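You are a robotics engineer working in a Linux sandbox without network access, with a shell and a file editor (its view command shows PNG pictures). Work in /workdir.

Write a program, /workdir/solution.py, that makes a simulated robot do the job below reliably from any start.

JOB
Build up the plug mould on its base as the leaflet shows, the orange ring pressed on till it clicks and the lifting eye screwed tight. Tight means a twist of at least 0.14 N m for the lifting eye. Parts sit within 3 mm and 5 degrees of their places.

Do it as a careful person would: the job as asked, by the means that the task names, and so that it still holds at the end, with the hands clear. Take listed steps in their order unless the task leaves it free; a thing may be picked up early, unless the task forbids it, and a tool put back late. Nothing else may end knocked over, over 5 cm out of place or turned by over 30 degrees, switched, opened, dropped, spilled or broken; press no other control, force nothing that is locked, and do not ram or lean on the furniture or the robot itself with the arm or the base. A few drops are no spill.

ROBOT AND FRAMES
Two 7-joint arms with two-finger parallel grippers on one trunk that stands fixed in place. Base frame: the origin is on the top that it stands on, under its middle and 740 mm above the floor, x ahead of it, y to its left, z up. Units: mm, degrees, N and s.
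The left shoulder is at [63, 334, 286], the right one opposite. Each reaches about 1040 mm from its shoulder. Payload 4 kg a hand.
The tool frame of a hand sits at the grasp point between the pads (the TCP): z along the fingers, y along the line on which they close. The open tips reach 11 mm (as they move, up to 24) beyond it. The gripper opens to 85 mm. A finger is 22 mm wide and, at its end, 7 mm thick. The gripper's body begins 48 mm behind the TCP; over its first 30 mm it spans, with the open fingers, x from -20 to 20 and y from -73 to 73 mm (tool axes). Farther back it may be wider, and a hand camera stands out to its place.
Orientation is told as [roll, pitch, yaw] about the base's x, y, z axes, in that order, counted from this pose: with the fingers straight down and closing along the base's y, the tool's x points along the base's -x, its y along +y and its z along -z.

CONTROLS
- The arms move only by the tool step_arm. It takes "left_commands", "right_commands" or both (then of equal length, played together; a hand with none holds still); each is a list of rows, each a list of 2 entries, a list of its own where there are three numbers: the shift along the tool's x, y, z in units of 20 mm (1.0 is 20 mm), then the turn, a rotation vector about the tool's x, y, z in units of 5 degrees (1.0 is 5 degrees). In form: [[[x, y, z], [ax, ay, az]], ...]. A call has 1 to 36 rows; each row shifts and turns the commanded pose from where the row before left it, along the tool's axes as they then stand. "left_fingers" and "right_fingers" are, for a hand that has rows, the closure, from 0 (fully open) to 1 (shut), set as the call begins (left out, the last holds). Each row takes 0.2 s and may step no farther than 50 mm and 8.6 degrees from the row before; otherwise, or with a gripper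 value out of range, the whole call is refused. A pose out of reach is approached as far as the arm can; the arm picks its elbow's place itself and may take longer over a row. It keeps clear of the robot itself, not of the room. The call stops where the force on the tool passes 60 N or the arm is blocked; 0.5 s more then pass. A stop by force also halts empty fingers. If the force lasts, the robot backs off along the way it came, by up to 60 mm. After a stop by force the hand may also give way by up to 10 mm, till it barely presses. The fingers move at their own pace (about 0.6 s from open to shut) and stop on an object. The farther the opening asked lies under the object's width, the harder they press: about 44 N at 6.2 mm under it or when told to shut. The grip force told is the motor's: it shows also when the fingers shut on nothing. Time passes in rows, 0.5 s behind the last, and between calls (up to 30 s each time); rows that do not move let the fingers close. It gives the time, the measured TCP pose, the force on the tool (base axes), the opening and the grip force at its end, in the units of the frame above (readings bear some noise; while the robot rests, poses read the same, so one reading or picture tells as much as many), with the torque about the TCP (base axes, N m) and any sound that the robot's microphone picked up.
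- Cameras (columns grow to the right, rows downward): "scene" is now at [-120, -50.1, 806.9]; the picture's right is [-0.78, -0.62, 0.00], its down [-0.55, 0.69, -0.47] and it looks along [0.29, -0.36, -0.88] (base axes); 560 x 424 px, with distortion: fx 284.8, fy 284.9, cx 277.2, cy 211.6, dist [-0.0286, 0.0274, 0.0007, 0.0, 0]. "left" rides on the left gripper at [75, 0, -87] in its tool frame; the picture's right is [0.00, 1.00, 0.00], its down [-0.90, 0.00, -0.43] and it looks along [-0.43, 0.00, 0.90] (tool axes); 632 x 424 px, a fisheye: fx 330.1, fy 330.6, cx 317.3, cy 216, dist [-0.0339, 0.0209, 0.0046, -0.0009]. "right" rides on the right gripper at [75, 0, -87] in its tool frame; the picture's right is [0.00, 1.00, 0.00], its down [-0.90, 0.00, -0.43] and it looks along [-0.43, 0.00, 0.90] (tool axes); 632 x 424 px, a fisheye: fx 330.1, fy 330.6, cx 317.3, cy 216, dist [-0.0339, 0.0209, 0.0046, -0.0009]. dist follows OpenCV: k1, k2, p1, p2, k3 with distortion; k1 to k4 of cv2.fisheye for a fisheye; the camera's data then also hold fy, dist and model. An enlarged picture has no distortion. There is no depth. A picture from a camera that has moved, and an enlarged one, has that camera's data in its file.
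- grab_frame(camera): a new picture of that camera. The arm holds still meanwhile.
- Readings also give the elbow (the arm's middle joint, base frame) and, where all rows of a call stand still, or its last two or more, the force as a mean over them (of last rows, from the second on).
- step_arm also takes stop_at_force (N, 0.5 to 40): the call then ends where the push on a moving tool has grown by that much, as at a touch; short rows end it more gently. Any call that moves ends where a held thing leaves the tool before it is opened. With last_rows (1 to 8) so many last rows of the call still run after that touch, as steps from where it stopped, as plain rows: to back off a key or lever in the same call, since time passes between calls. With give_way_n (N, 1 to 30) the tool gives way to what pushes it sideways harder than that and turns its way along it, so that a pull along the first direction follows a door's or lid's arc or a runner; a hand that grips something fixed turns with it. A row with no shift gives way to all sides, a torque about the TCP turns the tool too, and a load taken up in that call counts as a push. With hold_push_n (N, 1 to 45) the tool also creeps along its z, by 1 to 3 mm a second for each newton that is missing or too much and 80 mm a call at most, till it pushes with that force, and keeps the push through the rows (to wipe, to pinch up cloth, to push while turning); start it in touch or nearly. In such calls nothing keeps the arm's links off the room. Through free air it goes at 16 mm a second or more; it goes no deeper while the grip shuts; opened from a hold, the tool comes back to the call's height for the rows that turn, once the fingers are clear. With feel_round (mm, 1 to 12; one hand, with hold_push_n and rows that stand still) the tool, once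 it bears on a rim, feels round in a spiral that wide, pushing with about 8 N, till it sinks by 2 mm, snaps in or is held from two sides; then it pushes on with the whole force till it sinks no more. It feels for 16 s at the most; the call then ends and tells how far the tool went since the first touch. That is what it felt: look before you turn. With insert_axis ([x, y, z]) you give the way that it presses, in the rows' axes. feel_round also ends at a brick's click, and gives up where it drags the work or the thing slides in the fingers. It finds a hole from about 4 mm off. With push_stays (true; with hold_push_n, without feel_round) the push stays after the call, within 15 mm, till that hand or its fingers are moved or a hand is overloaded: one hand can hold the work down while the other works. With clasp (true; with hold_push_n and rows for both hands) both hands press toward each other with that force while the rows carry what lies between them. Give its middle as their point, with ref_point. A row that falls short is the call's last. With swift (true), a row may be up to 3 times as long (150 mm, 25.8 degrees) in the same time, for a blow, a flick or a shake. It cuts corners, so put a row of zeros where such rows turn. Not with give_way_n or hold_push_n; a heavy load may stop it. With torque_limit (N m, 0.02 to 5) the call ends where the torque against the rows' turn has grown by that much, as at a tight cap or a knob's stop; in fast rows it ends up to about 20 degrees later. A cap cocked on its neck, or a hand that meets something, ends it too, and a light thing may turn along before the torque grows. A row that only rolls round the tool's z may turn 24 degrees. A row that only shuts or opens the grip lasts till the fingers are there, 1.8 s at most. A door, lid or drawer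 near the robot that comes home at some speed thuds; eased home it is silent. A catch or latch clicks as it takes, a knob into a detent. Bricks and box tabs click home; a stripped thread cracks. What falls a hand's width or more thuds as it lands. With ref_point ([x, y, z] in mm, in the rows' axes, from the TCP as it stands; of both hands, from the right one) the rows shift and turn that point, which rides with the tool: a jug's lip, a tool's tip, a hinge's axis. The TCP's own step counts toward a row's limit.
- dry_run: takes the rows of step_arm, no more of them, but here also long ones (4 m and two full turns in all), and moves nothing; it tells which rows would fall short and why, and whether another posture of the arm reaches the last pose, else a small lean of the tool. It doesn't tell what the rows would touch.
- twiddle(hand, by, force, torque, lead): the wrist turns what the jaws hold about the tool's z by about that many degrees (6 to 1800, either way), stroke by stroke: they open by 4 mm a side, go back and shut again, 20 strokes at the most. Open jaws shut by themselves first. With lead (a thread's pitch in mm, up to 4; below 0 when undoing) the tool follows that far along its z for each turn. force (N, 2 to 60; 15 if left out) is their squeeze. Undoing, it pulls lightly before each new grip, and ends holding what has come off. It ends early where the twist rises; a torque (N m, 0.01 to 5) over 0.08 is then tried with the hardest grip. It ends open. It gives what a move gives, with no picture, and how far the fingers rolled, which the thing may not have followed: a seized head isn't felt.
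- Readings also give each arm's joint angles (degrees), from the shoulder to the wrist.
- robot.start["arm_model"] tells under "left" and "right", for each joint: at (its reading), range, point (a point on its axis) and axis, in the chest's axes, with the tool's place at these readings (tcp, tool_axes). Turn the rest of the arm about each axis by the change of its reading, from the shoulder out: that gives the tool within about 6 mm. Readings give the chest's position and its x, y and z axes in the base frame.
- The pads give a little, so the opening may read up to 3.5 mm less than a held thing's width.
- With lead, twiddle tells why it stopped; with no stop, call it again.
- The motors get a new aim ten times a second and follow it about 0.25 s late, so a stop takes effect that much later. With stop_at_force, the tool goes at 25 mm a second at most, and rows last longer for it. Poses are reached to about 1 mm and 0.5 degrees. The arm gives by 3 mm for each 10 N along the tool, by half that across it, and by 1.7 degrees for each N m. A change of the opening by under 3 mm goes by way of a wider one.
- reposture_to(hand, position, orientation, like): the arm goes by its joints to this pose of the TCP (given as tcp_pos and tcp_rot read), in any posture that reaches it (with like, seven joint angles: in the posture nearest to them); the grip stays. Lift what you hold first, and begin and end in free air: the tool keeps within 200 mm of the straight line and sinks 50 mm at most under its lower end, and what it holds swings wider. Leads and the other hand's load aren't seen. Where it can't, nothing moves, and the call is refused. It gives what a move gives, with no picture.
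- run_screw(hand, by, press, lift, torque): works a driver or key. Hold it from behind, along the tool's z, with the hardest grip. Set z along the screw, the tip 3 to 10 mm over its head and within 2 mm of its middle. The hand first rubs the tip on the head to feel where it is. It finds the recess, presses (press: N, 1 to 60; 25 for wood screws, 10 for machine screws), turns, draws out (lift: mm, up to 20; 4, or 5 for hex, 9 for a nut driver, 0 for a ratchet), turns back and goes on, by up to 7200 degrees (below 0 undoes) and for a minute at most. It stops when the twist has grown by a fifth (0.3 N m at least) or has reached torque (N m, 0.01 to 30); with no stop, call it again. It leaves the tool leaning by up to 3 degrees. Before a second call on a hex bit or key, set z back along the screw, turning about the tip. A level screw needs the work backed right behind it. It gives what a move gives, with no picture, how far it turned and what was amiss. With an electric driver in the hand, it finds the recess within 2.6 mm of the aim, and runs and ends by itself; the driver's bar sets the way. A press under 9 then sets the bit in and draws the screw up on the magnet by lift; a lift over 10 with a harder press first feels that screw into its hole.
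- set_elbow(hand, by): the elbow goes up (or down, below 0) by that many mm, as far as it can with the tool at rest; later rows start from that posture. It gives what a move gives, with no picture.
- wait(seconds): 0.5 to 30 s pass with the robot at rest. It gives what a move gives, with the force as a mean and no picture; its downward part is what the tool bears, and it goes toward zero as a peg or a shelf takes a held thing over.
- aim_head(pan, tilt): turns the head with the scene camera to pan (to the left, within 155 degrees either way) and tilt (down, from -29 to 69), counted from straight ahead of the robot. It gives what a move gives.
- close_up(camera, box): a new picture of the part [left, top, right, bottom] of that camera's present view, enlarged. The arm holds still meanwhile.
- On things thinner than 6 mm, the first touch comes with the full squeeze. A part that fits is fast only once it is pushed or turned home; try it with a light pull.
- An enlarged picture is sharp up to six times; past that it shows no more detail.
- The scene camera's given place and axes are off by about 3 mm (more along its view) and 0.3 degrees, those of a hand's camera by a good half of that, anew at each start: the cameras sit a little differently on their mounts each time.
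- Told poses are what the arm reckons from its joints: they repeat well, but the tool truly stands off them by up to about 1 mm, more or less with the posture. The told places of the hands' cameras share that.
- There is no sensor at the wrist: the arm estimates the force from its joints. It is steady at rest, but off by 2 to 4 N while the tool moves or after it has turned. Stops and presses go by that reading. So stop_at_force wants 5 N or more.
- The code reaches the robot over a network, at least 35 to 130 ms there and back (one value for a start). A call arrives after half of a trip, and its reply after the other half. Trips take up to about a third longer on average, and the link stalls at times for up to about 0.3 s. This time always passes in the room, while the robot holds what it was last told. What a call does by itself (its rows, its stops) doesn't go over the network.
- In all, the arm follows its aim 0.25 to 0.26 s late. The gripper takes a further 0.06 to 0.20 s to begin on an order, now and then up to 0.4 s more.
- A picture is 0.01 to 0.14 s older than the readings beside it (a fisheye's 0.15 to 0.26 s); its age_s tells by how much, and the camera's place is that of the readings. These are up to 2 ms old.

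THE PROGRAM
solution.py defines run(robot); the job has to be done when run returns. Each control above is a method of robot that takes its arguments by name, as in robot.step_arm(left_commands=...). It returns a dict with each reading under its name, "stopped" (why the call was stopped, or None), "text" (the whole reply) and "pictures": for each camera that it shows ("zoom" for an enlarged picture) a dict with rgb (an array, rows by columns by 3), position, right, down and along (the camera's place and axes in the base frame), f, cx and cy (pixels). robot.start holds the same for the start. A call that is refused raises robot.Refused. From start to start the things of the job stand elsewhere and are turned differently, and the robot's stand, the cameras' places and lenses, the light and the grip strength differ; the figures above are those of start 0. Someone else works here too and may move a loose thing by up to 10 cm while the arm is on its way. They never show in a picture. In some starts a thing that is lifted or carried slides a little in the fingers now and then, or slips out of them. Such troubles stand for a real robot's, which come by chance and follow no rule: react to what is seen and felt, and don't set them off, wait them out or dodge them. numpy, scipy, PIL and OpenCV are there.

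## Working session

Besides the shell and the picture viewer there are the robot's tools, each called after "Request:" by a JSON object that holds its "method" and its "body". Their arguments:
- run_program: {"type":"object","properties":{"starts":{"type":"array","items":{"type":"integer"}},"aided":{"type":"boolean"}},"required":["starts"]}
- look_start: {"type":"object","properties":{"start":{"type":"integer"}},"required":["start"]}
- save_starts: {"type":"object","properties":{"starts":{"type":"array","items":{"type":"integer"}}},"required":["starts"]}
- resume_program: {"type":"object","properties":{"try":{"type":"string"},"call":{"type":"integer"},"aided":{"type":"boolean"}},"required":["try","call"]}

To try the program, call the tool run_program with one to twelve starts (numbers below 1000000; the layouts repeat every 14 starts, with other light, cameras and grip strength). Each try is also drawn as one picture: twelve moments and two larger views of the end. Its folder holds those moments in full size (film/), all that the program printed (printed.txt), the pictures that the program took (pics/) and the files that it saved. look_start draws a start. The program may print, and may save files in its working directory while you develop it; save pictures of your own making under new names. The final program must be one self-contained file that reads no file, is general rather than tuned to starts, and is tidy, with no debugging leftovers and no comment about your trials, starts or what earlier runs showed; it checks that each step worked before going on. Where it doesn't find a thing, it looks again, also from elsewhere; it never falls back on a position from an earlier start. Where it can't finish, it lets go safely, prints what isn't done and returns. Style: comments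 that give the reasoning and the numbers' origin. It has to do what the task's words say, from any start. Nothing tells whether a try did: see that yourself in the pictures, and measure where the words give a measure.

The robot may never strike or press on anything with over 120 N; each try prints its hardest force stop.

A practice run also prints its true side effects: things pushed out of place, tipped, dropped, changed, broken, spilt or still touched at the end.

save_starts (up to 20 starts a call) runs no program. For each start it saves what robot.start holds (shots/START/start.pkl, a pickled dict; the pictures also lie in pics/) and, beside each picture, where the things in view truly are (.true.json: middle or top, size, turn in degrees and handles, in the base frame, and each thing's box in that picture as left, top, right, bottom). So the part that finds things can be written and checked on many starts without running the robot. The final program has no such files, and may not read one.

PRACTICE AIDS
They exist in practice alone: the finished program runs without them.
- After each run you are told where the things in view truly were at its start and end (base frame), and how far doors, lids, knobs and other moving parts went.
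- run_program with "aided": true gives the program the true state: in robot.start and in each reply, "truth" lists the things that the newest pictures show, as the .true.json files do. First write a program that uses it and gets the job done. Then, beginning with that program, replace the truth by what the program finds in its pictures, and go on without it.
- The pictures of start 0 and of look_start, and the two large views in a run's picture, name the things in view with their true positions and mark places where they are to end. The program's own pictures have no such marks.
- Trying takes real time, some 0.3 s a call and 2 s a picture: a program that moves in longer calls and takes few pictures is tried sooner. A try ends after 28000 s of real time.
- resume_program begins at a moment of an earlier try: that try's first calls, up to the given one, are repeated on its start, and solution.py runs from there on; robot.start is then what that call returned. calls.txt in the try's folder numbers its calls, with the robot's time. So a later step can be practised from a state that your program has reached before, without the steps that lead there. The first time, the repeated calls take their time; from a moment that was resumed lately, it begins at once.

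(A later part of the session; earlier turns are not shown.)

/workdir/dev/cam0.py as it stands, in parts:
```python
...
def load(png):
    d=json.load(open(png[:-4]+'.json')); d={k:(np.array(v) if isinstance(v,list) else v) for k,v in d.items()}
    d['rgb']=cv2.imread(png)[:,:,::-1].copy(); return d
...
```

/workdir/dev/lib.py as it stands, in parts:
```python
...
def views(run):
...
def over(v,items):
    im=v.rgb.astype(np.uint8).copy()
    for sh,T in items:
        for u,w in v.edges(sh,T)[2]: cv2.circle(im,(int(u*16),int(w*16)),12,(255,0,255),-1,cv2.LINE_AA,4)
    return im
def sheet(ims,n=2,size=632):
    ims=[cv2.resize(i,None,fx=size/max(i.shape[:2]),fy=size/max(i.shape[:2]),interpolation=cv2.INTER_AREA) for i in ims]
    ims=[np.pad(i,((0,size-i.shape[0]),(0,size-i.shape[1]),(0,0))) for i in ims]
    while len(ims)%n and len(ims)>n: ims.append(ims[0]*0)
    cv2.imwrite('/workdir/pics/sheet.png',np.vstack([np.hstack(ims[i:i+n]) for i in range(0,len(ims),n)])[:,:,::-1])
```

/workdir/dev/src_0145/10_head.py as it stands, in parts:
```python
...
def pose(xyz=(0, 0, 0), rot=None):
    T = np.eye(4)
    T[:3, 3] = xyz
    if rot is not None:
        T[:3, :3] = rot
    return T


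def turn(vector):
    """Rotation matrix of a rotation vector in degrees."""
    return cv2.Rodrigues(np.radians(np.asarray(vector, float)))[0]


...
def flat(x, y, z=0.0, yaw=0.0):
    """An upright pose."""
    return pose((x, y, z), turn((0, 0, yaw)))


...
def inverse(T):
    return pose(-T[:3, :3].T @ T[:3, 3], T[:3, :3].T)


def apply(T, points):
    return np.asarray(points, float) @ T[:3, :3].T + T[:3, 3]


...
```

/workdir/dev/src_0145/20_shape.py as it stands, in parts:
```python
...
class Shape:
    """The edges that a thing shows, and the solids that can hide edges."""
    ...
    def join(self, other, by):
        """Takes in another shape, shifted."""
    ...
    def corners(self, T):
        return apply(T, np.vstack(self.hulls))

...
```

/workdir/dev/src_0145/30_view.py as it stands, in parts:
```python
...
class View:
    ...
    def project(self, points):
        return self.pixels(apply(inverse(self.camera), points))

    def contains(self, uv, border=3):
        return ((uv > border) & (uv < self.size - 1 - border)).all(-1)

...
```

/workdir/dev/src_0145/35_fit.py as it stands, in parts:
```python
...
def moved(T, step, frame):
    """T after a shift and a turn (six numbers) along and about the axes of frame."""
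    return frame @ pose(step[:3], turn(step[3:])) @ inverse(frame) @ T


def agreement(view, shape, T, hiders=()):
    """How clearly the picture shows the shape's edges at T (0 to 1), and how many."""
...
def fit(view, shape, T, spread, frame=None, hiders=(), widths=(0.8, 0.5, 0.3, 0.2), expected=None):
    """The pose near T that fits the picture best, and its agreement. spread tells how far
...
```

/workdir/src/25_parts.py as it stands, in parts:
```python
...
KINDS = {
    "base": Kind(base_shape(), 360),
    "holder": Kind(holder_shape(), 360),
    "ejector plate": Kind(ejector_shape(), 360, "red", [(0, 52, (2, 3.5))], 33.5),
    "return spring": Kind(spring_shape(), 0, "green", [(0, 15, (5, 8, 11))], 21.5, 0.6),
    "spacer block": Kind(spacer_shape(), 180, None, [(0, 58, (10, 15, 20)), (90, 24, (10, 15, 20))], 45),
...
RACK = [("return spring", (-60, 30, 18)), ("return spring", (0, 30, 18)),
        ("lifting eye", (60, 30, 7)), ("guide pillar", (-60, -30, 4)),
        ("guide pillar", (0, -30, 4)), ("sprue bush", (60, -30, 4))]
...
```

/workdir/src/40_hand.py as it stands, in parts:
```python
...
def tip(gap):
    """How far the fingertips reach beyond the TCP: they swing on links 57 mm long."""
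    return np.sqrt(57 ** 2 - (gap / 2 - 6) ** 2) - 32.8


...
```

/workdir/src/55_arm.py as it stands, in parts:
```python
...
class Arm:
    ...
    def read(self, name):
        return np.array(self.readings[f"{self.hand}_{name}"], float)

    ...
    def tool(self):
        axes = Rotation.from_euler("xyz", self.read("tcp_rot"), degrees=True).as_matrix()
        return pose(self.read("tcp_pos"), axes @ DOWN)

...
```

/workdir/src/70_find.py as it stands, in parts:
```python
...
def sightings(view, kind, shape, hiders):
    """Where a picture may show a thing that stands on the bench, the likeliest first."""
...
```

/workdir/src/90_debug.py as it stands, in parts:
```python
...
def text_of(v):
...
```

View /workdir/pics/sheet2.png

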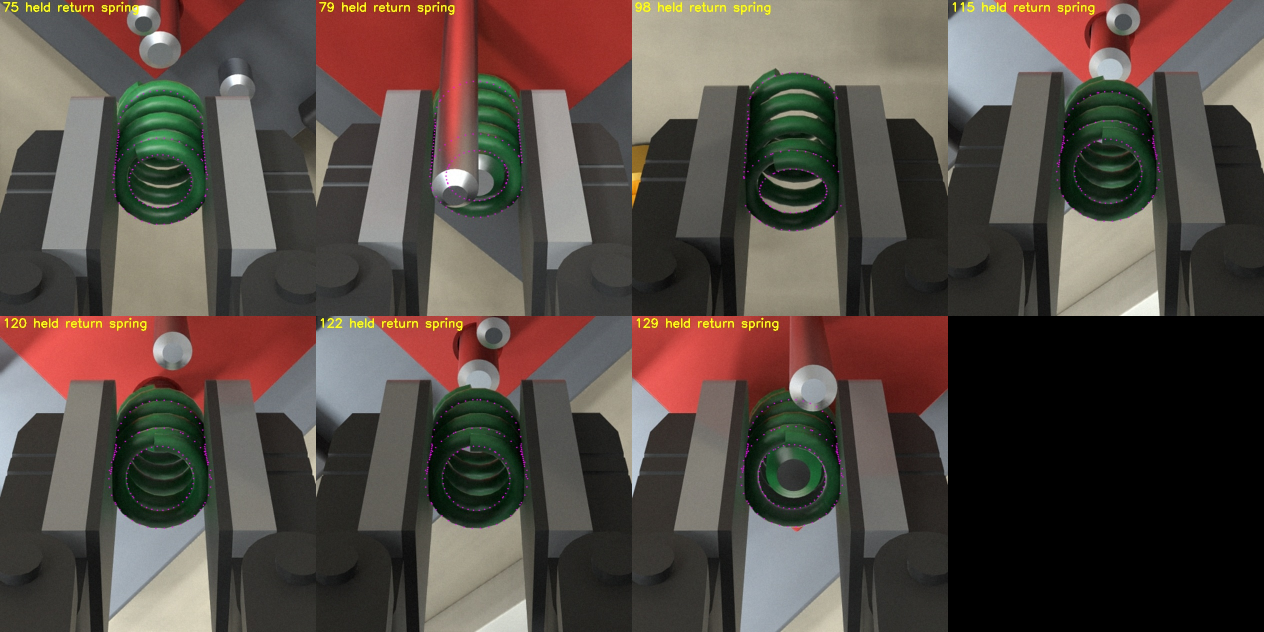

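View /workdir/pics/sheet.png

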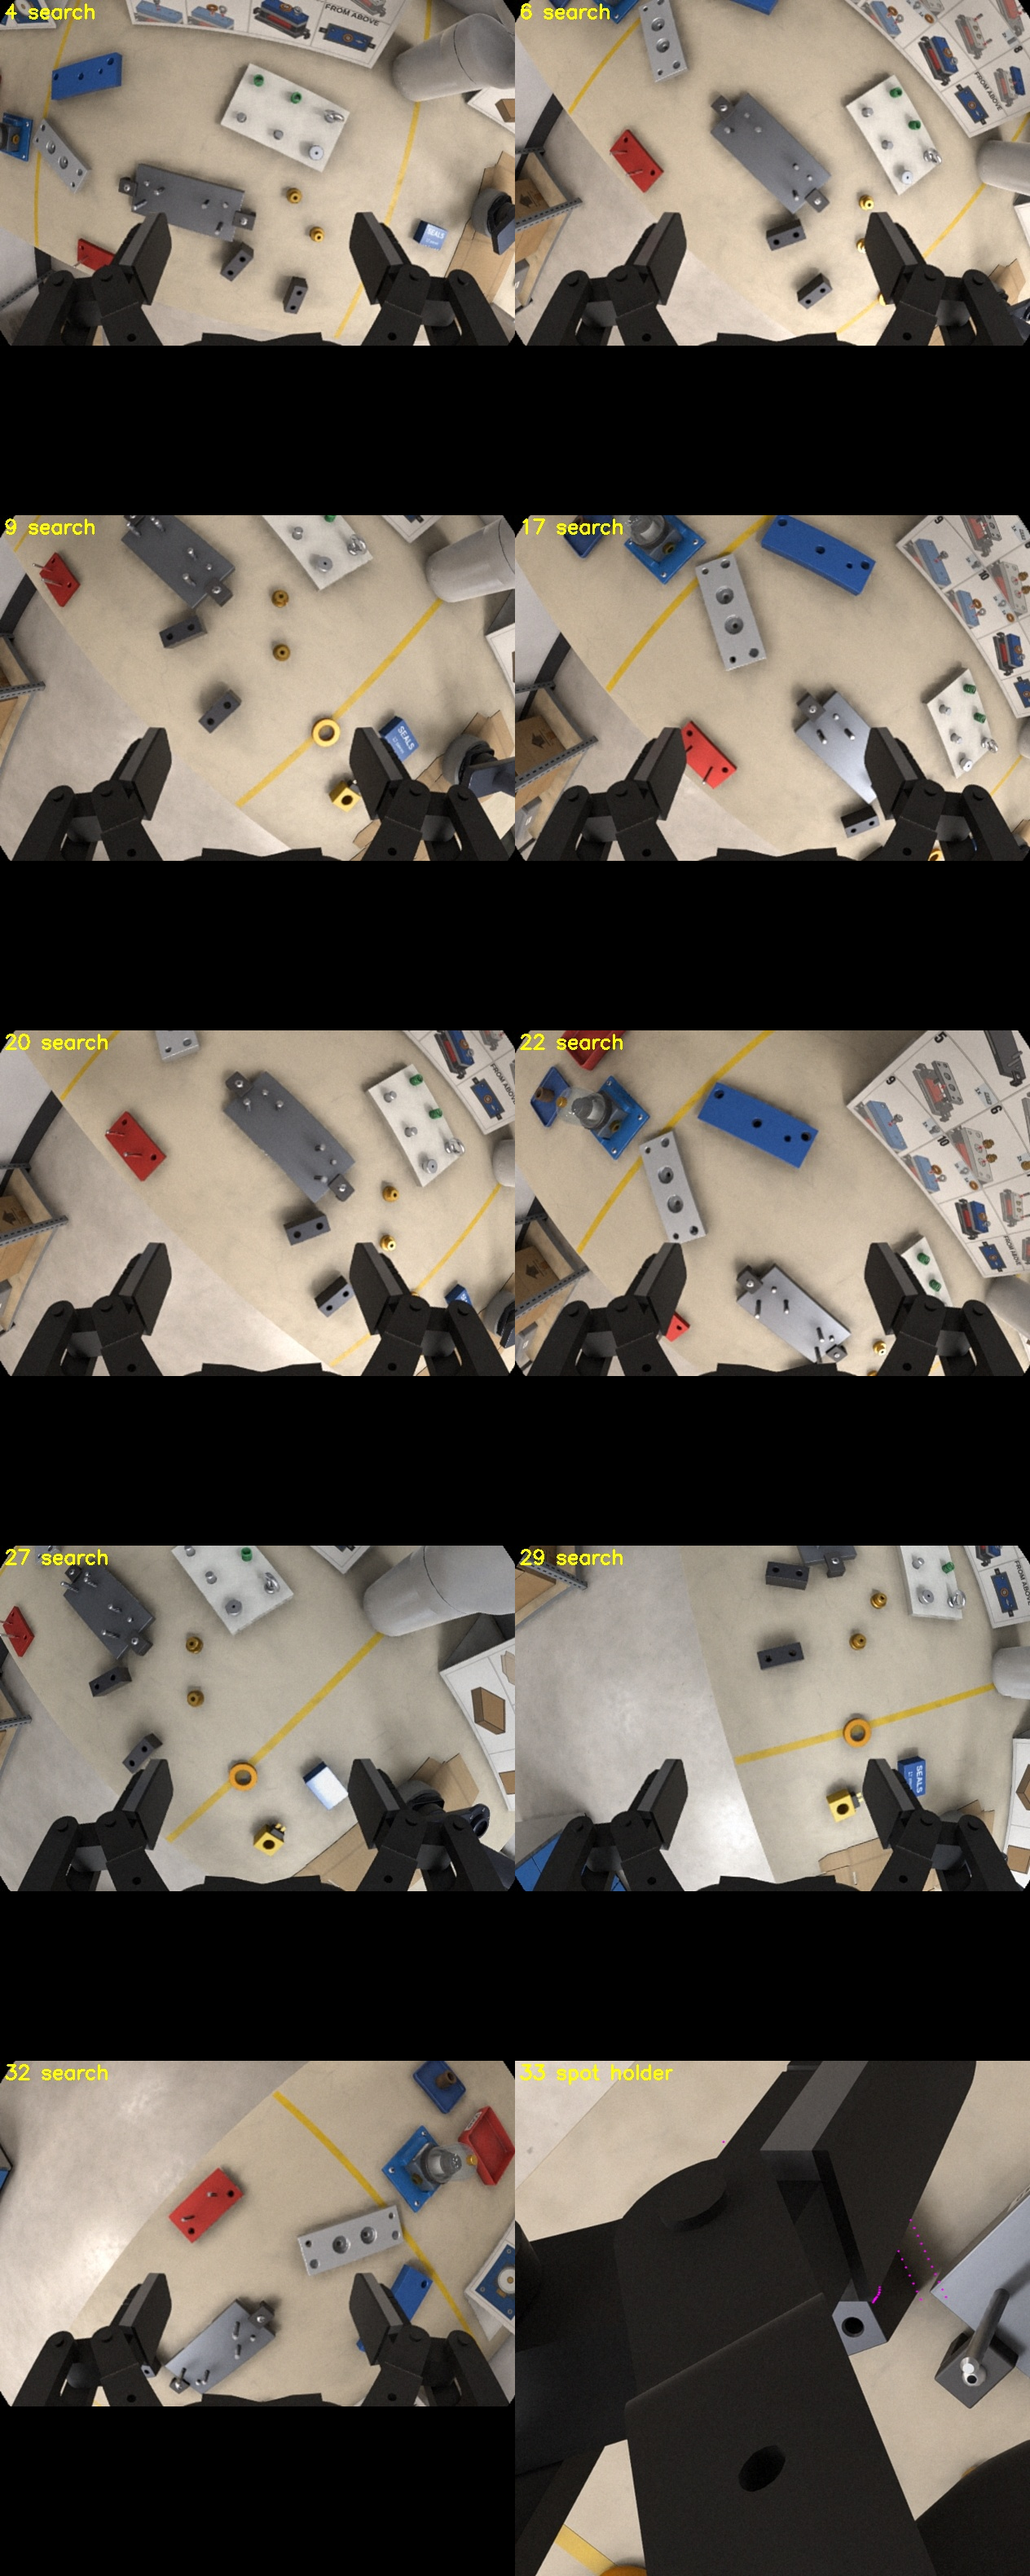

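```bash
cd /workdir; sed -n '180,186p;89,97p' runs/024_start13/moves.txt; tail -4 runs/024_start10/moves.txt; cat > dev/t_lay.py <<'E'
import json,numpy as np,glob,re
# positions of the things in the mould frame, per layout
B={0:(222,-401,90),1:(222,-401,90),2:(222,-401,90),4:(222,-401,90),7:(222,-401,90),11:(222,-401,90),12:(222,-401,90),3:(272,-351,90),5:(272,-351,90),10:(272,-251,90),8:(222,-301,90),13:(222,-301,90),6:(512,-339,135.3),9:(512,-339,135.3)}
for s in range(14):
    th={}
    for f in glob.glob(f'/workdir/shots/{s}/pics/*.true.json'):
        for t in json.load(open(f))['things']: th[(t['name'],tuple(t['centre']))]=t
    x,y,a=B[s]; c=complex(x,y); r=np.exp(-1j*np.radians(a))
    out=[]
    for (n,p),t in sorted(th.items()):
        if n in('ejector plate','core plate','cavity plate','spacer block','core insert','locating ring','pin holder','lifting eye'):
            q=(complex(*p[:2])-c)*r; out.append('%s(%d,%d)'%(n[:3]+n.split()[1][0],q.real,q.imag))
    print(s,' '.join(out))
E
python3 dev/t_lay.py
```

```text
#89 298s t=171.6 close_up left [[70.30 -204.90 86.90] [-0.10 -7.90 -126.90] [1.20 -0.30 0.70] [84.90 40.30 -1.30 92.50 -6.60 41.50 -134.30] 85.10]
#90 300s t=172.9 step_arm left [[70.10 -205.00 74.00] [-0.10 -8.20 -126.80] [0.40 -0.50 1.20] [84.60 41.40 -1.60 93.40 -7.00 39.30 -133.80] 27.70]
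#91 303s t=174.8 step_arm left [[68.70 -204.70 47.20] [-0.10 -8.20 -126.80] [-0.60 0.00 0.50] [84.70 44.00 -1.70 94.40 -7.40 35.70 -133.30] 27.70]
#92 304s t=176.0 step_arm left [[68.60 -204.60 47.30] [0.40 -8.20 -126.90] [-0.10 -0.20 -0.30] [85.10 43.90 -1.40 94.80 -7.20 35.10 -133.60] 13.90]
#93 307s t=177.6 step_arm left [[68.80 -205.00 72.90] [0.40 -8.20 -126.90] [-0.60 -0.40 -1.10] [85.40 41.30 -0.90 93.80 -7.10 38.60 -133.90] 13.90]
#94 312s t=179.8 step_arm left [[68.60 -205.30 215.10] [0.10 -7.90 -126.80] [-0.70 -0.10 -1.60] [86.40 30.60 0.70 83.10 -6.30 60.40 -136.20] 13.90]
#95 314s t=179.8 dry_run left [[68.60 -205.30 215.10] [0.10 -7.90 -126.80] [-0.70 -0.10 -1.60] [86.40 30.60 0.70 83.10 -6.30 60.40 -136.20] 13.90]
#96 325s t=186.6 step_arm left [[269.70 -153.60 54.40] [0.10 -8.00 -180.00] [-1.20 0.90 -0.10] [55.30 48.40 -12.30 83.80 2.40 51.90 -65.30] 13.90]
#97 328s t=187.5 step_arm left [[269.50 -152.40 56.00] [0.10 -8.00 179.50] [-0.70 -0.60 -1.90] [55.20 48.20 -12.40 84.00 2.60 52.00 -64.90] 13.90]
#180 544s t=318.8 close_up left [[194.20 -539.90 62.70] [-0.20 37.00 78.80] [-1.80 -0.70 1.60] [75.40 74.70 -3.00 31.50 -18.50 41.30 36.20] 85.10]
#181 546s t=321.3 step_arm left [[192.00 -540.10 50.50] [-0.20 36.90 78.30] [-2.20 -1.60 1.30] [75.30 75.70 -3.50 31.50 -18.50 40.50 37.10] 70.30]
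#182 548s t=323.3 step_arm left [[191.80 -540.70 24.60] [0.20 36.80 78.60] [0.10 0.60 1.00] [75.10 78.30 -4.20 30.30 -18.70 39.50 37.80] 70.30]
#183 550s t=324.7 step_arm left [[192.60 -540.40 25.20] [0.40 36.80 78.80] [-0.20 -1.00 2.20] [75.00 78.20 -4.30 30.30 -18.70 39.60 37.80] 58.10]
#184 553s t=326.3 step_arm left [[191.30 -535.80 34.30] [0.80 36.10 79.00] [0.40 1.50 -4.80] [75.00 77.00 -4.10 31.20 -18.30 40.70 37.10] 58.10]
#185 555s t=326.3 dry_run left [[191.30 -535.80 34.30] [0.80 36.10 79.00] [0.40 1.50 -4.80] [75.00 77.00 -4.10 31.20 -18.30 40.70 37.10] 58.10]
#186 564s t=333.4 step_arm left [[316.90 -421.00 64.20] [-0.90 37.50 59.50] [1.00 1.00 -4.20] [53.10 70.80 -19.60 43.70 -18.80 49.40 73.70] 58.10]
#52 193s t=105.9 step_arm left [[143.00 -143.20 48.80] [0.20 7.90 -21.30] [0.40 1.40 1.00] [73.30 44.30 -4.00 93.50 -4.90 47.00 128.50] 27.40]
#53 195s t=107.1 step_arm left [[143.00 -143.20 48.80] [0.20 7.90 -21.30] [0.50 1.30 1.20] [73.40 44.30 -4.00 93.50 -4.90 47.00 128.50] 14.80]
#54 197s t=108.7 step_arm left [[143.10 -142.60 74.00] [0.10 7.80 -21.30] [0.90 0.30 -0.50] [73.10 41.80 -4.40 92.70 -4.50 50.30 127.90] 14.80]
#55 199s t=108.7 dry_run left [[143.10 -142.60 74.00] [0.10 7.80 -21.30] [0.90 0.30 -0.50] [73.10 41.80 -4.40 92.70 -4.50 50.30 127.90] 14.80]
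0 cavp(-171,154) cori(179,-1) cori(121,-149) corp(-219,10) ejep(-140,-116) life(277,141) locr(286,-37) spab(228,-111) spab(174,-149)
1 cavp(-197,126) cori(244,-87) cori(51,-175) corp(-272,-37) ejep(-106,-143) life(284,102) locr(292,-26) spab(304,-119) spab(188,-169)
2 cavp(-102,181) cori(133,-79) cori(157,-151) corp(-255,37) ejep(-138,-148) life(312,97) locr(333,-97) spab(68,-97) spab(244,-138)
3 cavp(-217,136) cori(179,-27) cori(245,-50) corp(-243,-48) ejep(-223,-149) life(241,143) locr(236,-156) spab(96,-97) spab(155,-100)
4 cavp(-171,171) cori(206,-16) cori(96,-101) corp(-243,-13) ejep(-198,-123) life(287,118) locr(282,-105) spab(218,-101) spab(108,-168)
5 cavp(-117,96) cori(218,19) cori(201,-93) corp(-283,-34) ejep(-134,-105) life(258,200) locr(221,-168) spab(118,-60) spab(289,-123)
6 cavp(-246,166) cori(221,0) cori(166,53) corp(-273,16) ejep(-158,-166) life(186,186) locr(349,-33) spab(217,-115) spab(104,-73)
7 cavp(-185,152) cori(190,51) cori(141,39) corp(-240,-20) ejep(-217,-162) life(276,196) locr(292,-74) spab(202,-143) spab(59,-164)
8 cavp(-177,104) cori(169,-62) cori(221,-66) corp(-272,-27) ejep(-177,-135) life(196,124) locr(277,60) spab(268,-130) spab(66,-133)
9 cavp(-202,131) cori(236,-6) cori(177,-51) corp(-221,17) ejep(-210,-91) life(167,182) locr(306,-145) pinh(115,138) spab(180,-129) spab(117,-168)
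10 cavp(-122,89) cori(180,-26) cori(131,-147) corp(-234,-60) ejep(-238,-146) life(218,178) locr(326,-118) spab(75,-99) spab(242,-133)
11 cavp(-178,194) cori(166,39) cori(56,-109) corp(-213,-56) ejep(-212,-159) life(279,157) locr(349,19) spab(120,-127) spab(223,-145)
12 cavp(-120,145) cori(233,-37) cori(169,-70) corp(-229,-22) ejep(-272,-146) life(328,89) locr(312,-125) spab(224,-137) spab(77,-164)
13 cavp(-229,171) cori(253,10) cori(179,-2) corp(-246,30) ejep(-264,-97) life(214,139) locr(323,93) spab(151,-107) spab(293,-127)
```

```bash
cd /workdir; sed -n '186,190p;202,209p;50,52p' runs/024_start13/moves.txt; grep -n "right" runs/024_start13/moves.txt | sed -n '1,200p' | awk -F' ' '$1+0<184' | tail -2; sed -n '180,186p' runs/024_start13/calls.txt | cut -c1-400; ls runs/024_start13
```

```text
#50 182s t=104.2 step_arm left [[357.10 -374.60 25.30] [-0.10 16.00 120.40] [0.50 0.30 -0.10] [67.80 68.00 -0.80 44.50 3.90 51.80 -10.40] 52.10]
#51 185s t=105.8 step_arm left [[357.00 -374.60 50.40] [0.00 16.00 120.40] [-0.20 -0.90 -2.30] [67.70 66.20 -0.90 43.90 3.90 54.10 -10.20] 52.10]
#52 186s t=105.8 dry_run left [[357.00 -374.60 50.40] [0.00 16.00 120.40] [-0.20 -0.90 -2.30] [67.70 66.20 -0.90 43.90 3.90 54.10 -10.20] 52.10]
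#186 564s t=333.4 step_arm left [[316.90 -421.00 64.20] [-0.90 37.50 59.50] [1.00 1.00 -4.20] [53.10 70.80 -19.60 43.70 -18.80 49.40 73.70] 58.10]
#187 566s t=334.3 step_arm left [[315.80 -416.50 50.90] [0.00 37.30 59.60] [0.50 0.30 -3.50] [52.70 71.90 -20.00 43.90 -18.80 49.30 74.50] 58.10]
#188 568s t=334.3 close_up left [[315.80 -416.50 50.90] [0.00 37.30 59.60] [0.50 0.30 -3.50] [52.70 71.90 -20.00 43.90 -18.80 49.30 74.50] 58.10]
#189 570s t=335.7 step_arm left [[316.40 -416.30 33.10] [-0.10 36.20 60.10] [0.70 0.10 -3.70] [54.00 72.80 -17.10 43.60 -20.90 48.70 74.90] 58.10]
#190 572s t=337.4 step_arm left [[315.90 -416.20 25.60] [0.10 36.50 60.20] [-0.50 0.90 -1.00] [53.80 73.50 -17.50 43.90 -21.00 47.90 75.60] 58.10]
#202 590s t=353.5 step_arm left [[314.20 -420.10 25.90] [-0.20 23.10 60.00] [-0.10 1.50 1.70] [63.80 77.20 -0.80 25.50 -20.00 65.20 62.60] 58.10]
#203 594s t=355.1 step_arm left [[314.30 -419.70 49.80] [-0.10 23.00 60.00] [-0.40 1.10 -5.20] [63.80 75.70 -0.80 24.50 -19.70 67.60 61.70] 58.10]
#204 595s t=355.1 dry_run left [[314.30 -419.70 49.80] [-0.10 23.00 60.00] [-0.40 1.10 -5.20] [63.80 75.70 -0.80 24.50 -19.70 67.60 61.70] 58.10]
#205 608s t=362.1 step_arm left [[292.00 -299.30 125.70] [0.20 22.90 89.70] [0.50 1.30 -4.60] [68.60 44.90 6.20 78.50 -23.30 38.10 41.40] 58.10]
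#206 610s t=362.1 close_up left [[292.00 -299.30 125.70] [0.20 22.90 89.70] [0.50 1.30 -4.60] [68.60 44.90 6.20 78.50 -23.30 38.10 41.40] 58.10]
#207 613s t=362.1 close_up left [[292.00 -299.30 125.70] [0.20 22.90 89.70] [0.50 1.30 -4.60] [68.60 44.90 6.20 78.50 -23.30 38.10 41.40] 58.10]
#208 618s t=365.1 step_arm left [[222.10 -298.60 108.80] [0.10 22.60 90.60] [-0.30 0.80 -4.90] [76.50 43.40 7.10 85.60 -22.40 31.30 34.40] 58.10]
#209 626s t=369.2 step_arm left [[221.80 -299.40 76.40] [0.10 22.70 90.60] [1.10 0.30 -1.10] [76.20 46.40 6.60 86.80 -25.10 27.30 37.30] 58.10]
42:#42 156s t=83.6 step_arm right [[358.70 -377.70 214.70] [0.00 7.50 -59.80] [0.30 0.20 1.30] [-25.00 10.20 -11.90 114.70 -3.90 60.50 135.50] 85.10]
43:#43 165s t=91.4 reposture_to right [[274.60 -702.70 329.70] [-0.20 0.00 120.30] [-0.10 -0.40 2.00] [-60.10 16.50 0.40 82.60 -0.40 80.90 0.80] 85.10]
180 318.9 s close_up
181 321.3 s step_arm
182 323.3 s step_arm
183 324.7 s step_arm
184 326.3 s step_arm
185 326.8 s dry_run
186 333.4 s step_arm
calls.txt
film
film.png
log.txt
moves.txt
pics
printed.txt
solution.py
state00.pkl
state01.pkl
state02.pkl
state03.pkl
state04.pkl
state05.pkl
state06.pkl
state07.pkl
state08.pkl
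v0004_search.jpg
v0006_search.jpg
v0007_spot_base.jpg
v0011_search.jpg
v0012_spot_holder.jpg
v0013_spot_core_plate.jpg
v0014_spot_locating_ring.jpg
v0015_spot_core_insert.jpg
v0016_spot_core_insert.jpg
v0017_spot_spacer_block.jpg
v0018_spot_spacer_block.jpg
v0021_search.jpg
v0022_spot_core_plate.jpg
v0023_spot_cavity_plate.jpg
v0024_spot_ejector_plate.jpg
v0028_seen_ejector_plate.jpg
v0035_held_ejector_plate.jpg
v0047_seen_ejector_plate.jpg
v0054_held_ejector_plate.jpg
v0055_base.jpg
v0058_held_ejector_plate.jpg
v0063_base.jpg
v0063_placed_ejector_plate.jpg
v0068_seen_return_spring.jpg
v0075_held_return_spring.jpg
v0076_base.jpg
v0079_held_return_spring.jpg
v0084_base.jpg
v0084_placed_return_spring.jpg
v0089_seen_return_spring.jpg
v0098_held_return_spring.jpg
v0108_seen_return_spring.jpg
v0115_held_return_spring.jpg
v0116_base.jpg
v0120_held_return_spring.jpg
v0122_held_return_spring.jpg
v0123_base.jpg
v0129_held_return_spring.jpg
v0134_base.jpg
v0134_placed_return_spring.jpg
v0139_seen_spacer_block.jpg
v0146_held_spacer_block.jpg
v0147_base.jpg
v0150_held_spacer_block.jpg
v0155_base.jpg
v0155_placed_spacer_block.jpg
v0160_seen_spacer_block.jpg
v0167_held_spacer_block.jpg
v0168_base.jpg
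v0171_held_spacer_block.jpg
v0175_base.jpg
v0175_placed_spacer_block.jpg
v0180_seen_core_plate.jpg
v0188_held_core_plate.jpg
v0199_seen_core_plate.jpg
v0206_held_core_plate.jpg
v0207_base.jpg
v0210_held_core_plate.jpg
v0214_base.jpg
v0214_placed_core_plate.jpg
v0219_seen_core_insert.jpg
v0227_held_core_insert.jpg
v0228_base.jpg
v0231_held_core_insert.jpg
v0235_base.jpg
v0235_placed_core_insert.jpg
v0240_seen_core_insert.jpg
v0247_held_core_insert.jpg
v0248_base.jpg
v0251_held_core_insert.jpg
v0255_base.jpg
v0255_placed_core_insert.jpg
v0260_seen_guide_pillar.jpg
v0267_held_guide_pillar.jpg
v0268_base.jpg
v0272_held_guide_pillar.jpg
v0274_held_guide_pillar.jpg
v0275_base.jpg
v0281_held_guide_pillar.jpg
v0284_held_guide_pillar.jpg
v0285_base.jpg
v0291_held_guide_pillar.jpg
v0296_held_guide_pillar.jpg
v0297_holder.jpg
v0301_held_guide_pillar.jpg
v0303_held_guide_pillar.jpg
v0304_holder.jpg
v0310_held_guide_pillar.jpg
v0313_held_guide_pillar.jpg
v0314_holder.jpg
v0319_held_guide_pillar.jpg
v0328_seen_guide_pillar.jpg
v0331_search.jpg
v0332_spot_holder.jpg
v0334_search.jpg
v0337_search.jpg
v0339_search.jpg
v0341_search.jpg
v0344_search.jpg
v0346_search.jpg
v0349_search.jpg
v0354_seen_guide_pillar.jpg
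v0357_search.jpg
v0358_spot_holder.jpg
v0360_search.jpg
v0363_search.jpg
v0365_search.jpg
v0367_search.jpg
v0368_spot_holder.jpg
v0371_search.jpg
v0373_search.jpg
v0376_search.jpg
v0381_seen_guide_pillar.jpg
v0384_search.jpg
v0385_spot_holder.jpg
v0387_search.jpg
v0390_search.jpg
v0392_search.jpg
v0394_search.jpg
v0397_search.jpg
v0399_search.jpg
v0402_search.jpg
v0407_seen_guide_pillar.jpg
v0410_search.jpg
v0412_search.jpg
v0415_search.jpg
v0417_search.jpg
v0419_search.jpg
v0422_search.jpg
v0424_search.jpg
v0427_search.jpg
v0432_seen_guide_pillar.jpg
v0435_search.jpg
v0437_search.jpg
v0440_search.jpg
v0442_search.jpg
v0444_search.jpg
v0447_search.jpg
v0449_search.jpg
v0452_search.jpg
v0457_seen_guide_pillar.jpg
v0461_search.jpg
v0462_spot_holder.jpg
v0464_search.jpg
v0467_search.jpg
v0469_search.jpg
v0471_search.jpg
v0474_search.jpg
v0476_search.jpg
v0477_spot_holder.jpg
v0480_search.jpg
v0485_seen_guide_pillar.jpg
v0488_search.jpg
v0490_search.jpg
v0493_search.jpg
v0495_search.jpg
v0497_search.jpg
v0500_search.jpg
v0502_search.jpg
v0505_search.jpg
views.pkl
```

```bash
cd /workdir; cat > dev/t_hold.py <<'E'
exec(open('/workdir/dev/lib.py').read())
V=views('024_start13')
sh=Shape().join(KINDS['holder'].shape,np.zeros(3))
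for n,p in RACK[2:]: sh.join(KINDS[n].shape,np.array(p,float))
Tt=flat(108.5,-142.5,0,87)
ims=[]
for (n,name),(v,Ts) in V.items():
    if name=='search' and 330<n<370:
        vis=v.contains(v.project(sh.corners(Tt))).mean()
        T,s=fit(v,sh,Tt,(10,10,1.5,.2,.2,10),widths=(2.5,1.5,1,.7))
        print(n,'vis %.2f'%vis,text_of(T),'%.2f'%s,'%.0f'%agreement(v,sh,T)[1],[(round(a,2),text_of(b)) for a,b in sightings(v,KINDS['holder'],sh,[])[:2]])
        ims.append(over(v,[(sh,T)]))
sheet(ims[:4])
E
python3 dev/t_hold.py
```

```text
331 vis 1.00 <107.4 -143.0 0.6 yaw 87.1 tilt 0.0> 0.62 638 [(np.float64(0.43), '<160.2 66.8 0.0 yaw -89.7 tilt 0.0>'), (np.float64(0.27), '<118.1 -62.0 5.0 yaw 106.1 tilt 0.1>')]
334 vis 1.00 <108.0 -142.2 0.7 yaw 87.2 tilt 0.0> 0.61 537 [(np.float64(0.29), '<118.4 -52.2 1.3 yaw 97.6 tilt 0.1>'), (np.float64(0.22), '<235.8 -184.8 -0.8 yaw -88.8 tilt 0.1>')]
337 vis 1.00 <109.0 -144.2 1.0 yaw 86.5 tilt 0.1> 0.51 39 [(np.float64(0.18), '<214.6 -314.8 1.9 yaw 112.7 tilt 0.1>'), (np.float64(0.14), '<181.3 -768.9 -4.4 yaw 80.1 tilt 0.1>')]
339 vis 1.00 <107.1 -141.8 1.5 yaw 87.3 tilt 0.1> 0.39 822 [(np.float64(0.31), '<246.2 -269.9 -3.3 yaw -95.9 tilt 0.1>'), (np.float64(0.27), '<261.0 -232.7 -5.3 yaw -107.3 tilt 0.0>')]
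341 vis 0.00 <108.5 -142.5 0.0 yaw 87.0 tilt 0.0> 0.00 0 [(np.float64(0.21), '<144.6 -662.5 -1.1 yaw -7.8 tilt 0.2>'), (np.float64(0.19), '<66.2 -597.9 5.5 yaw 179.9 tilt 0.2>')]
344 vis 0.97 <107.3 -142.5 -0.1 yaw 87.1 tilt 0.1> 0.58 637 [(np.float64(0.27), '<108.2 -45.5 -0.4 yaw 96.8 tilt 0.0>'), (np.float64(0.16), '<-179.6 35.1 0.9 yaw -21.8 tilt 0.1>')]
346 vis 1.00 <108.0 -141.8 1.1 yaw 87.0 tilt 0.1> 0.54 830 [(np.float64(0.22), '<234.0 146.5 -2.2 yaw 24.4 tilt 0.0>'), (np.float64(0.2), '<222.1 -249.2 0.7 yaw -78.7 tilt 0.1>')]
349 vis 0.02 <108.5 -142.5 0.0 yaw 87.0 tilt 0.0> 0.00 0 [(np.float64(0.25), '<214.2 -290.3 0.7 yaw -86.1 tilt 0.1>'), (np.float64(0.21), '<271.1 -326.4 1.5 yaw -172.1 tilt 0.2>')]
357 vis 1.00 <107.7 -141.9 0.6 yaw 87.2 tilt 0.0> 0.61 638 [(np.float64(0.41), '<163.8 66.3 0.3 yaw -92.9 tilt 0.1>'), (np.float64(0.24), '<165.6 -203.2 -1.4 yaw -91.1 tilt 0.1>')]
360 vis 1.00 <108.2 -142.5 1.2 yaw 87.2 tilt 0.0> 0.61 539 [(np.float64(0.27), '<118.5 -52.4 1.1 yaw 97.3 tilt 0.1>'), (np.float64(0.22), '<235.7 -185.0 0.6 yaw -88.7 tilt 0.2>')]
363 vis 1.00 <109.0 -143.7 0.2 yaw 86.1 tilt 0.1> 0.50 40 [(np.float64(0.26), '<203.7 -315.8 4.0 yaw 103.4 tilt 0.1>'), (np.float64(0.16), '<181.8 -767.6 -2.4 yaw 82.3 tilt 0.2>')]
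365 vis 1.00 <106.7 -141.5 1.2 yaw 87.4 tilt 0.1> 0.41 822 [(np.float64(0.34), '<246.1 -269.5 -3.7 yaw -96.0 tilt 0.1>'), (np.float64(0.29), '<235.9 -212.0 -2.5 yaw -85.8 tilt 0.0>')]
367 vis 0.00 <108.5 -142.5 0.0 yaw 87.0 tilt 0.0> 0.00 0 [(np.float64(0.55), '<161.3 -757.7 -4.9 yaw 80.2 tilt 0.1>'), (np.float64(0.21), '<142.4 -668.1 -1.9 yaw -3.4 tilt 0.1>')]
```

View /workdir/pics/sheet.png

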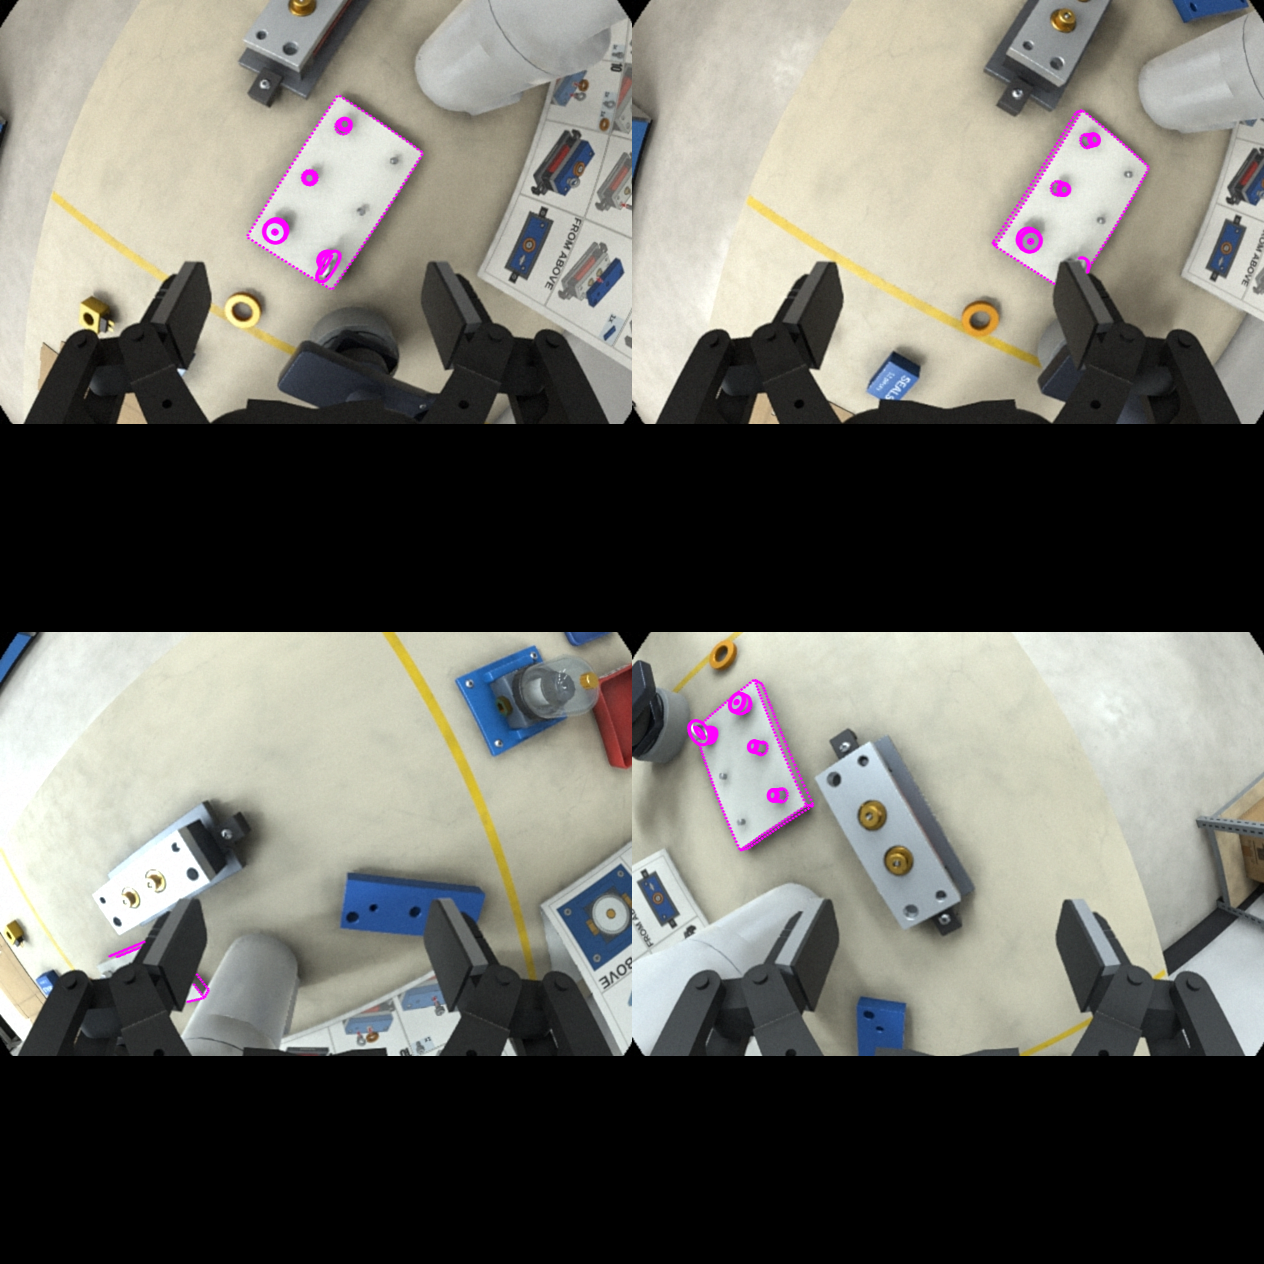

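```bash
cd /workdir; cat > dev/t_held.py <<'E'
exec(open('/workdir/dev/lib.py').read())
V=views('024_start13')
v,(T,)=V[267,'held guide pillar']
sh=KINDS['guide pillar'].shape
hold=inverse(v.tool)@T
prior=pose(hold[:3,3]-(5.13,.04,-2.24),turn((0,-5.57,0))@hold[:3,:3]); P=v.tool@prior
pads=v.tool@pose((0,0,tip(12)-6))
ims=[v.rgb.astype(np.uint8),over(v,[(sh,P)])]
for a in range(-8,9,2):
    G=moved(P,(0,0,0,0,a,0),pose(apply(P,(0,0,34)),v.tool[:3,:3]))
    F,s=fit(v,sh,G,(2,.25,2,.25,.01,.25),pads,widths=(.8,.5,.3,.2))
    print(a,text_of((inverse(v.tool)@F-prior)[:3,3]),'%.3f'%s)
    if a in(0,6): ims.append(over(v,[(sh,F)]))
sheet([i[80:480,120:520] for i in ims])
E
python3 dev/t_held.py
```

```text
-8 [-6.19 0.08 0.61] 0.457
-6 [-4.96 -0.00 0.82] 0.557
-4 [-3.69 0.00 0.94] 0.572
-2 [-1.59 0.38 -0.02] 0.529
0 [-0.03 0.40 -0.30] 0.629
2 [1.34 0.45 -0.36] 0.618
4 [4.01 0.14 -2.09] 0.661
6 [5.40 0.08 -2.24] 0.707
8 [6.90 -0.02 -2.55] 0.703
```

View /workdir/pics/sheet.png

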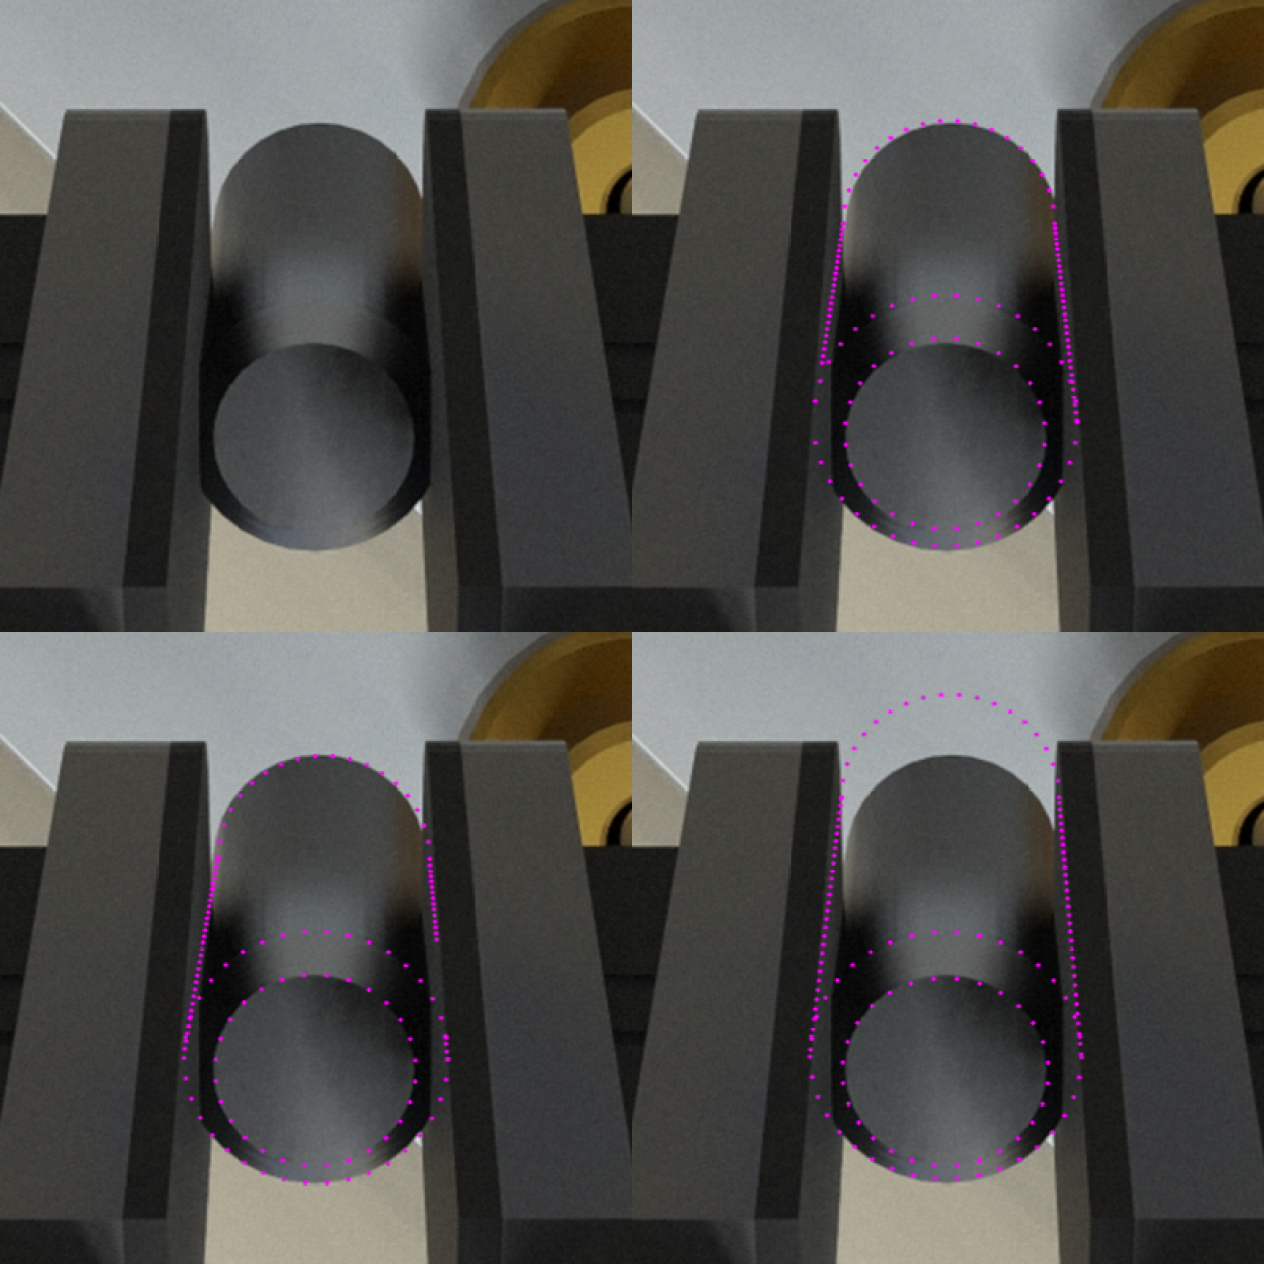

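```bash
cd /workdir; cat dev/t_plan.py; cat > dev/t_l2.py <<'E'
src=open('/workdir/dev/t_plan.py').read()
E
```

```text
"""offline: plans for all 14 layouts from the truth"""
import sys,json,glob,time
exec(open('/workdir/solution.py').read())
BASE={0:(222,-401,90),1:(222,-401,90),2:(222,-401,90),3:(272,-351,90),4:(222,-401,90),5:(272,-351,90),6:(512,-339,135.7),7:(222,-401,90),8:(222,-301,90),9:(512,-339,135.7),10:(272,-251,90),11:(222,-401,90),12:(222,-401,90),13:(222,-301,90)}
def world(s):
    class R: start=pickle.load(open(f'/workdir/shots/{s}/start.pkl','rb'))
    job=Job(R); job.done=0; tr={}
    for f in glob.glob(f'/workdir/shots/{s}/pics/*.true.json'):
        for t in json.load(open(f))['things']: tr[(t['name'],*t['centre'][:2])]=t
    job.mould.T=flat(BASE[s][0],BASE[s][1],0,BASE[s][2]); tr=list(tr.values())
    b=next(t for t in tr if t['name']=='sprue bush'); job.settle_on(job.holder,flat(*b['centre'][:2],0,b['yaw'])@flat(-60,30))
    for p in job.parts:
        if p.T is None:
            t=next((t for t in tr if t['name']==p.name),None)
            if t: tr.remove(t); p.T=flat(*t['centre'][:2],0,t['yaw'])
    job.choose_rest(job.arms[0],[0]); job.choose_rest(job.arms[1],[60,45,30,15,0])
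    return job
if __name__=='__main__':
  for s in map(int,sys.argv[1:]):
    job=world(s); out=[]; t0=time.time()
    for name,seat in LEAFLET:
        seat=np.array(seat,float)
        for leg in range(3):
            opts=[job.plan(p,seat) for p in job.parts if p.name==name and p.T is not None]
            if not opts: part=next(p for p in job.parts if p.name==name); out.append(name.upper()+'?'); break
            p=min(opts,key=lambda o:o.cost); part=p.part
            out.append('%s:%s%+.0f/%.1f'%(name.split()[-1 if 'plate' not in name else 0][:4],p.arm.hand[0],np.degrees(np.arcsin(p.grasp[2,0])),p.cost)+('w%d'%p.width if 'eye' in name else ''))
            if p.host is job.mould or not np.isfinite(p.cost): break
            part.T=p.host.T@p.place if p.host else p.place; out[-1]+='>>'+text_of(part.T)
            job.racked.pop(part,None)
            if p.host: job.racked[part]=p.place
        job.parts.remove(part); job.racked.pop(part,None); job.mould.shape.join(part.shape,seat)
    print(s,' '.join(out),'%.0fs'%(time.time()-t0),flush=True)
```

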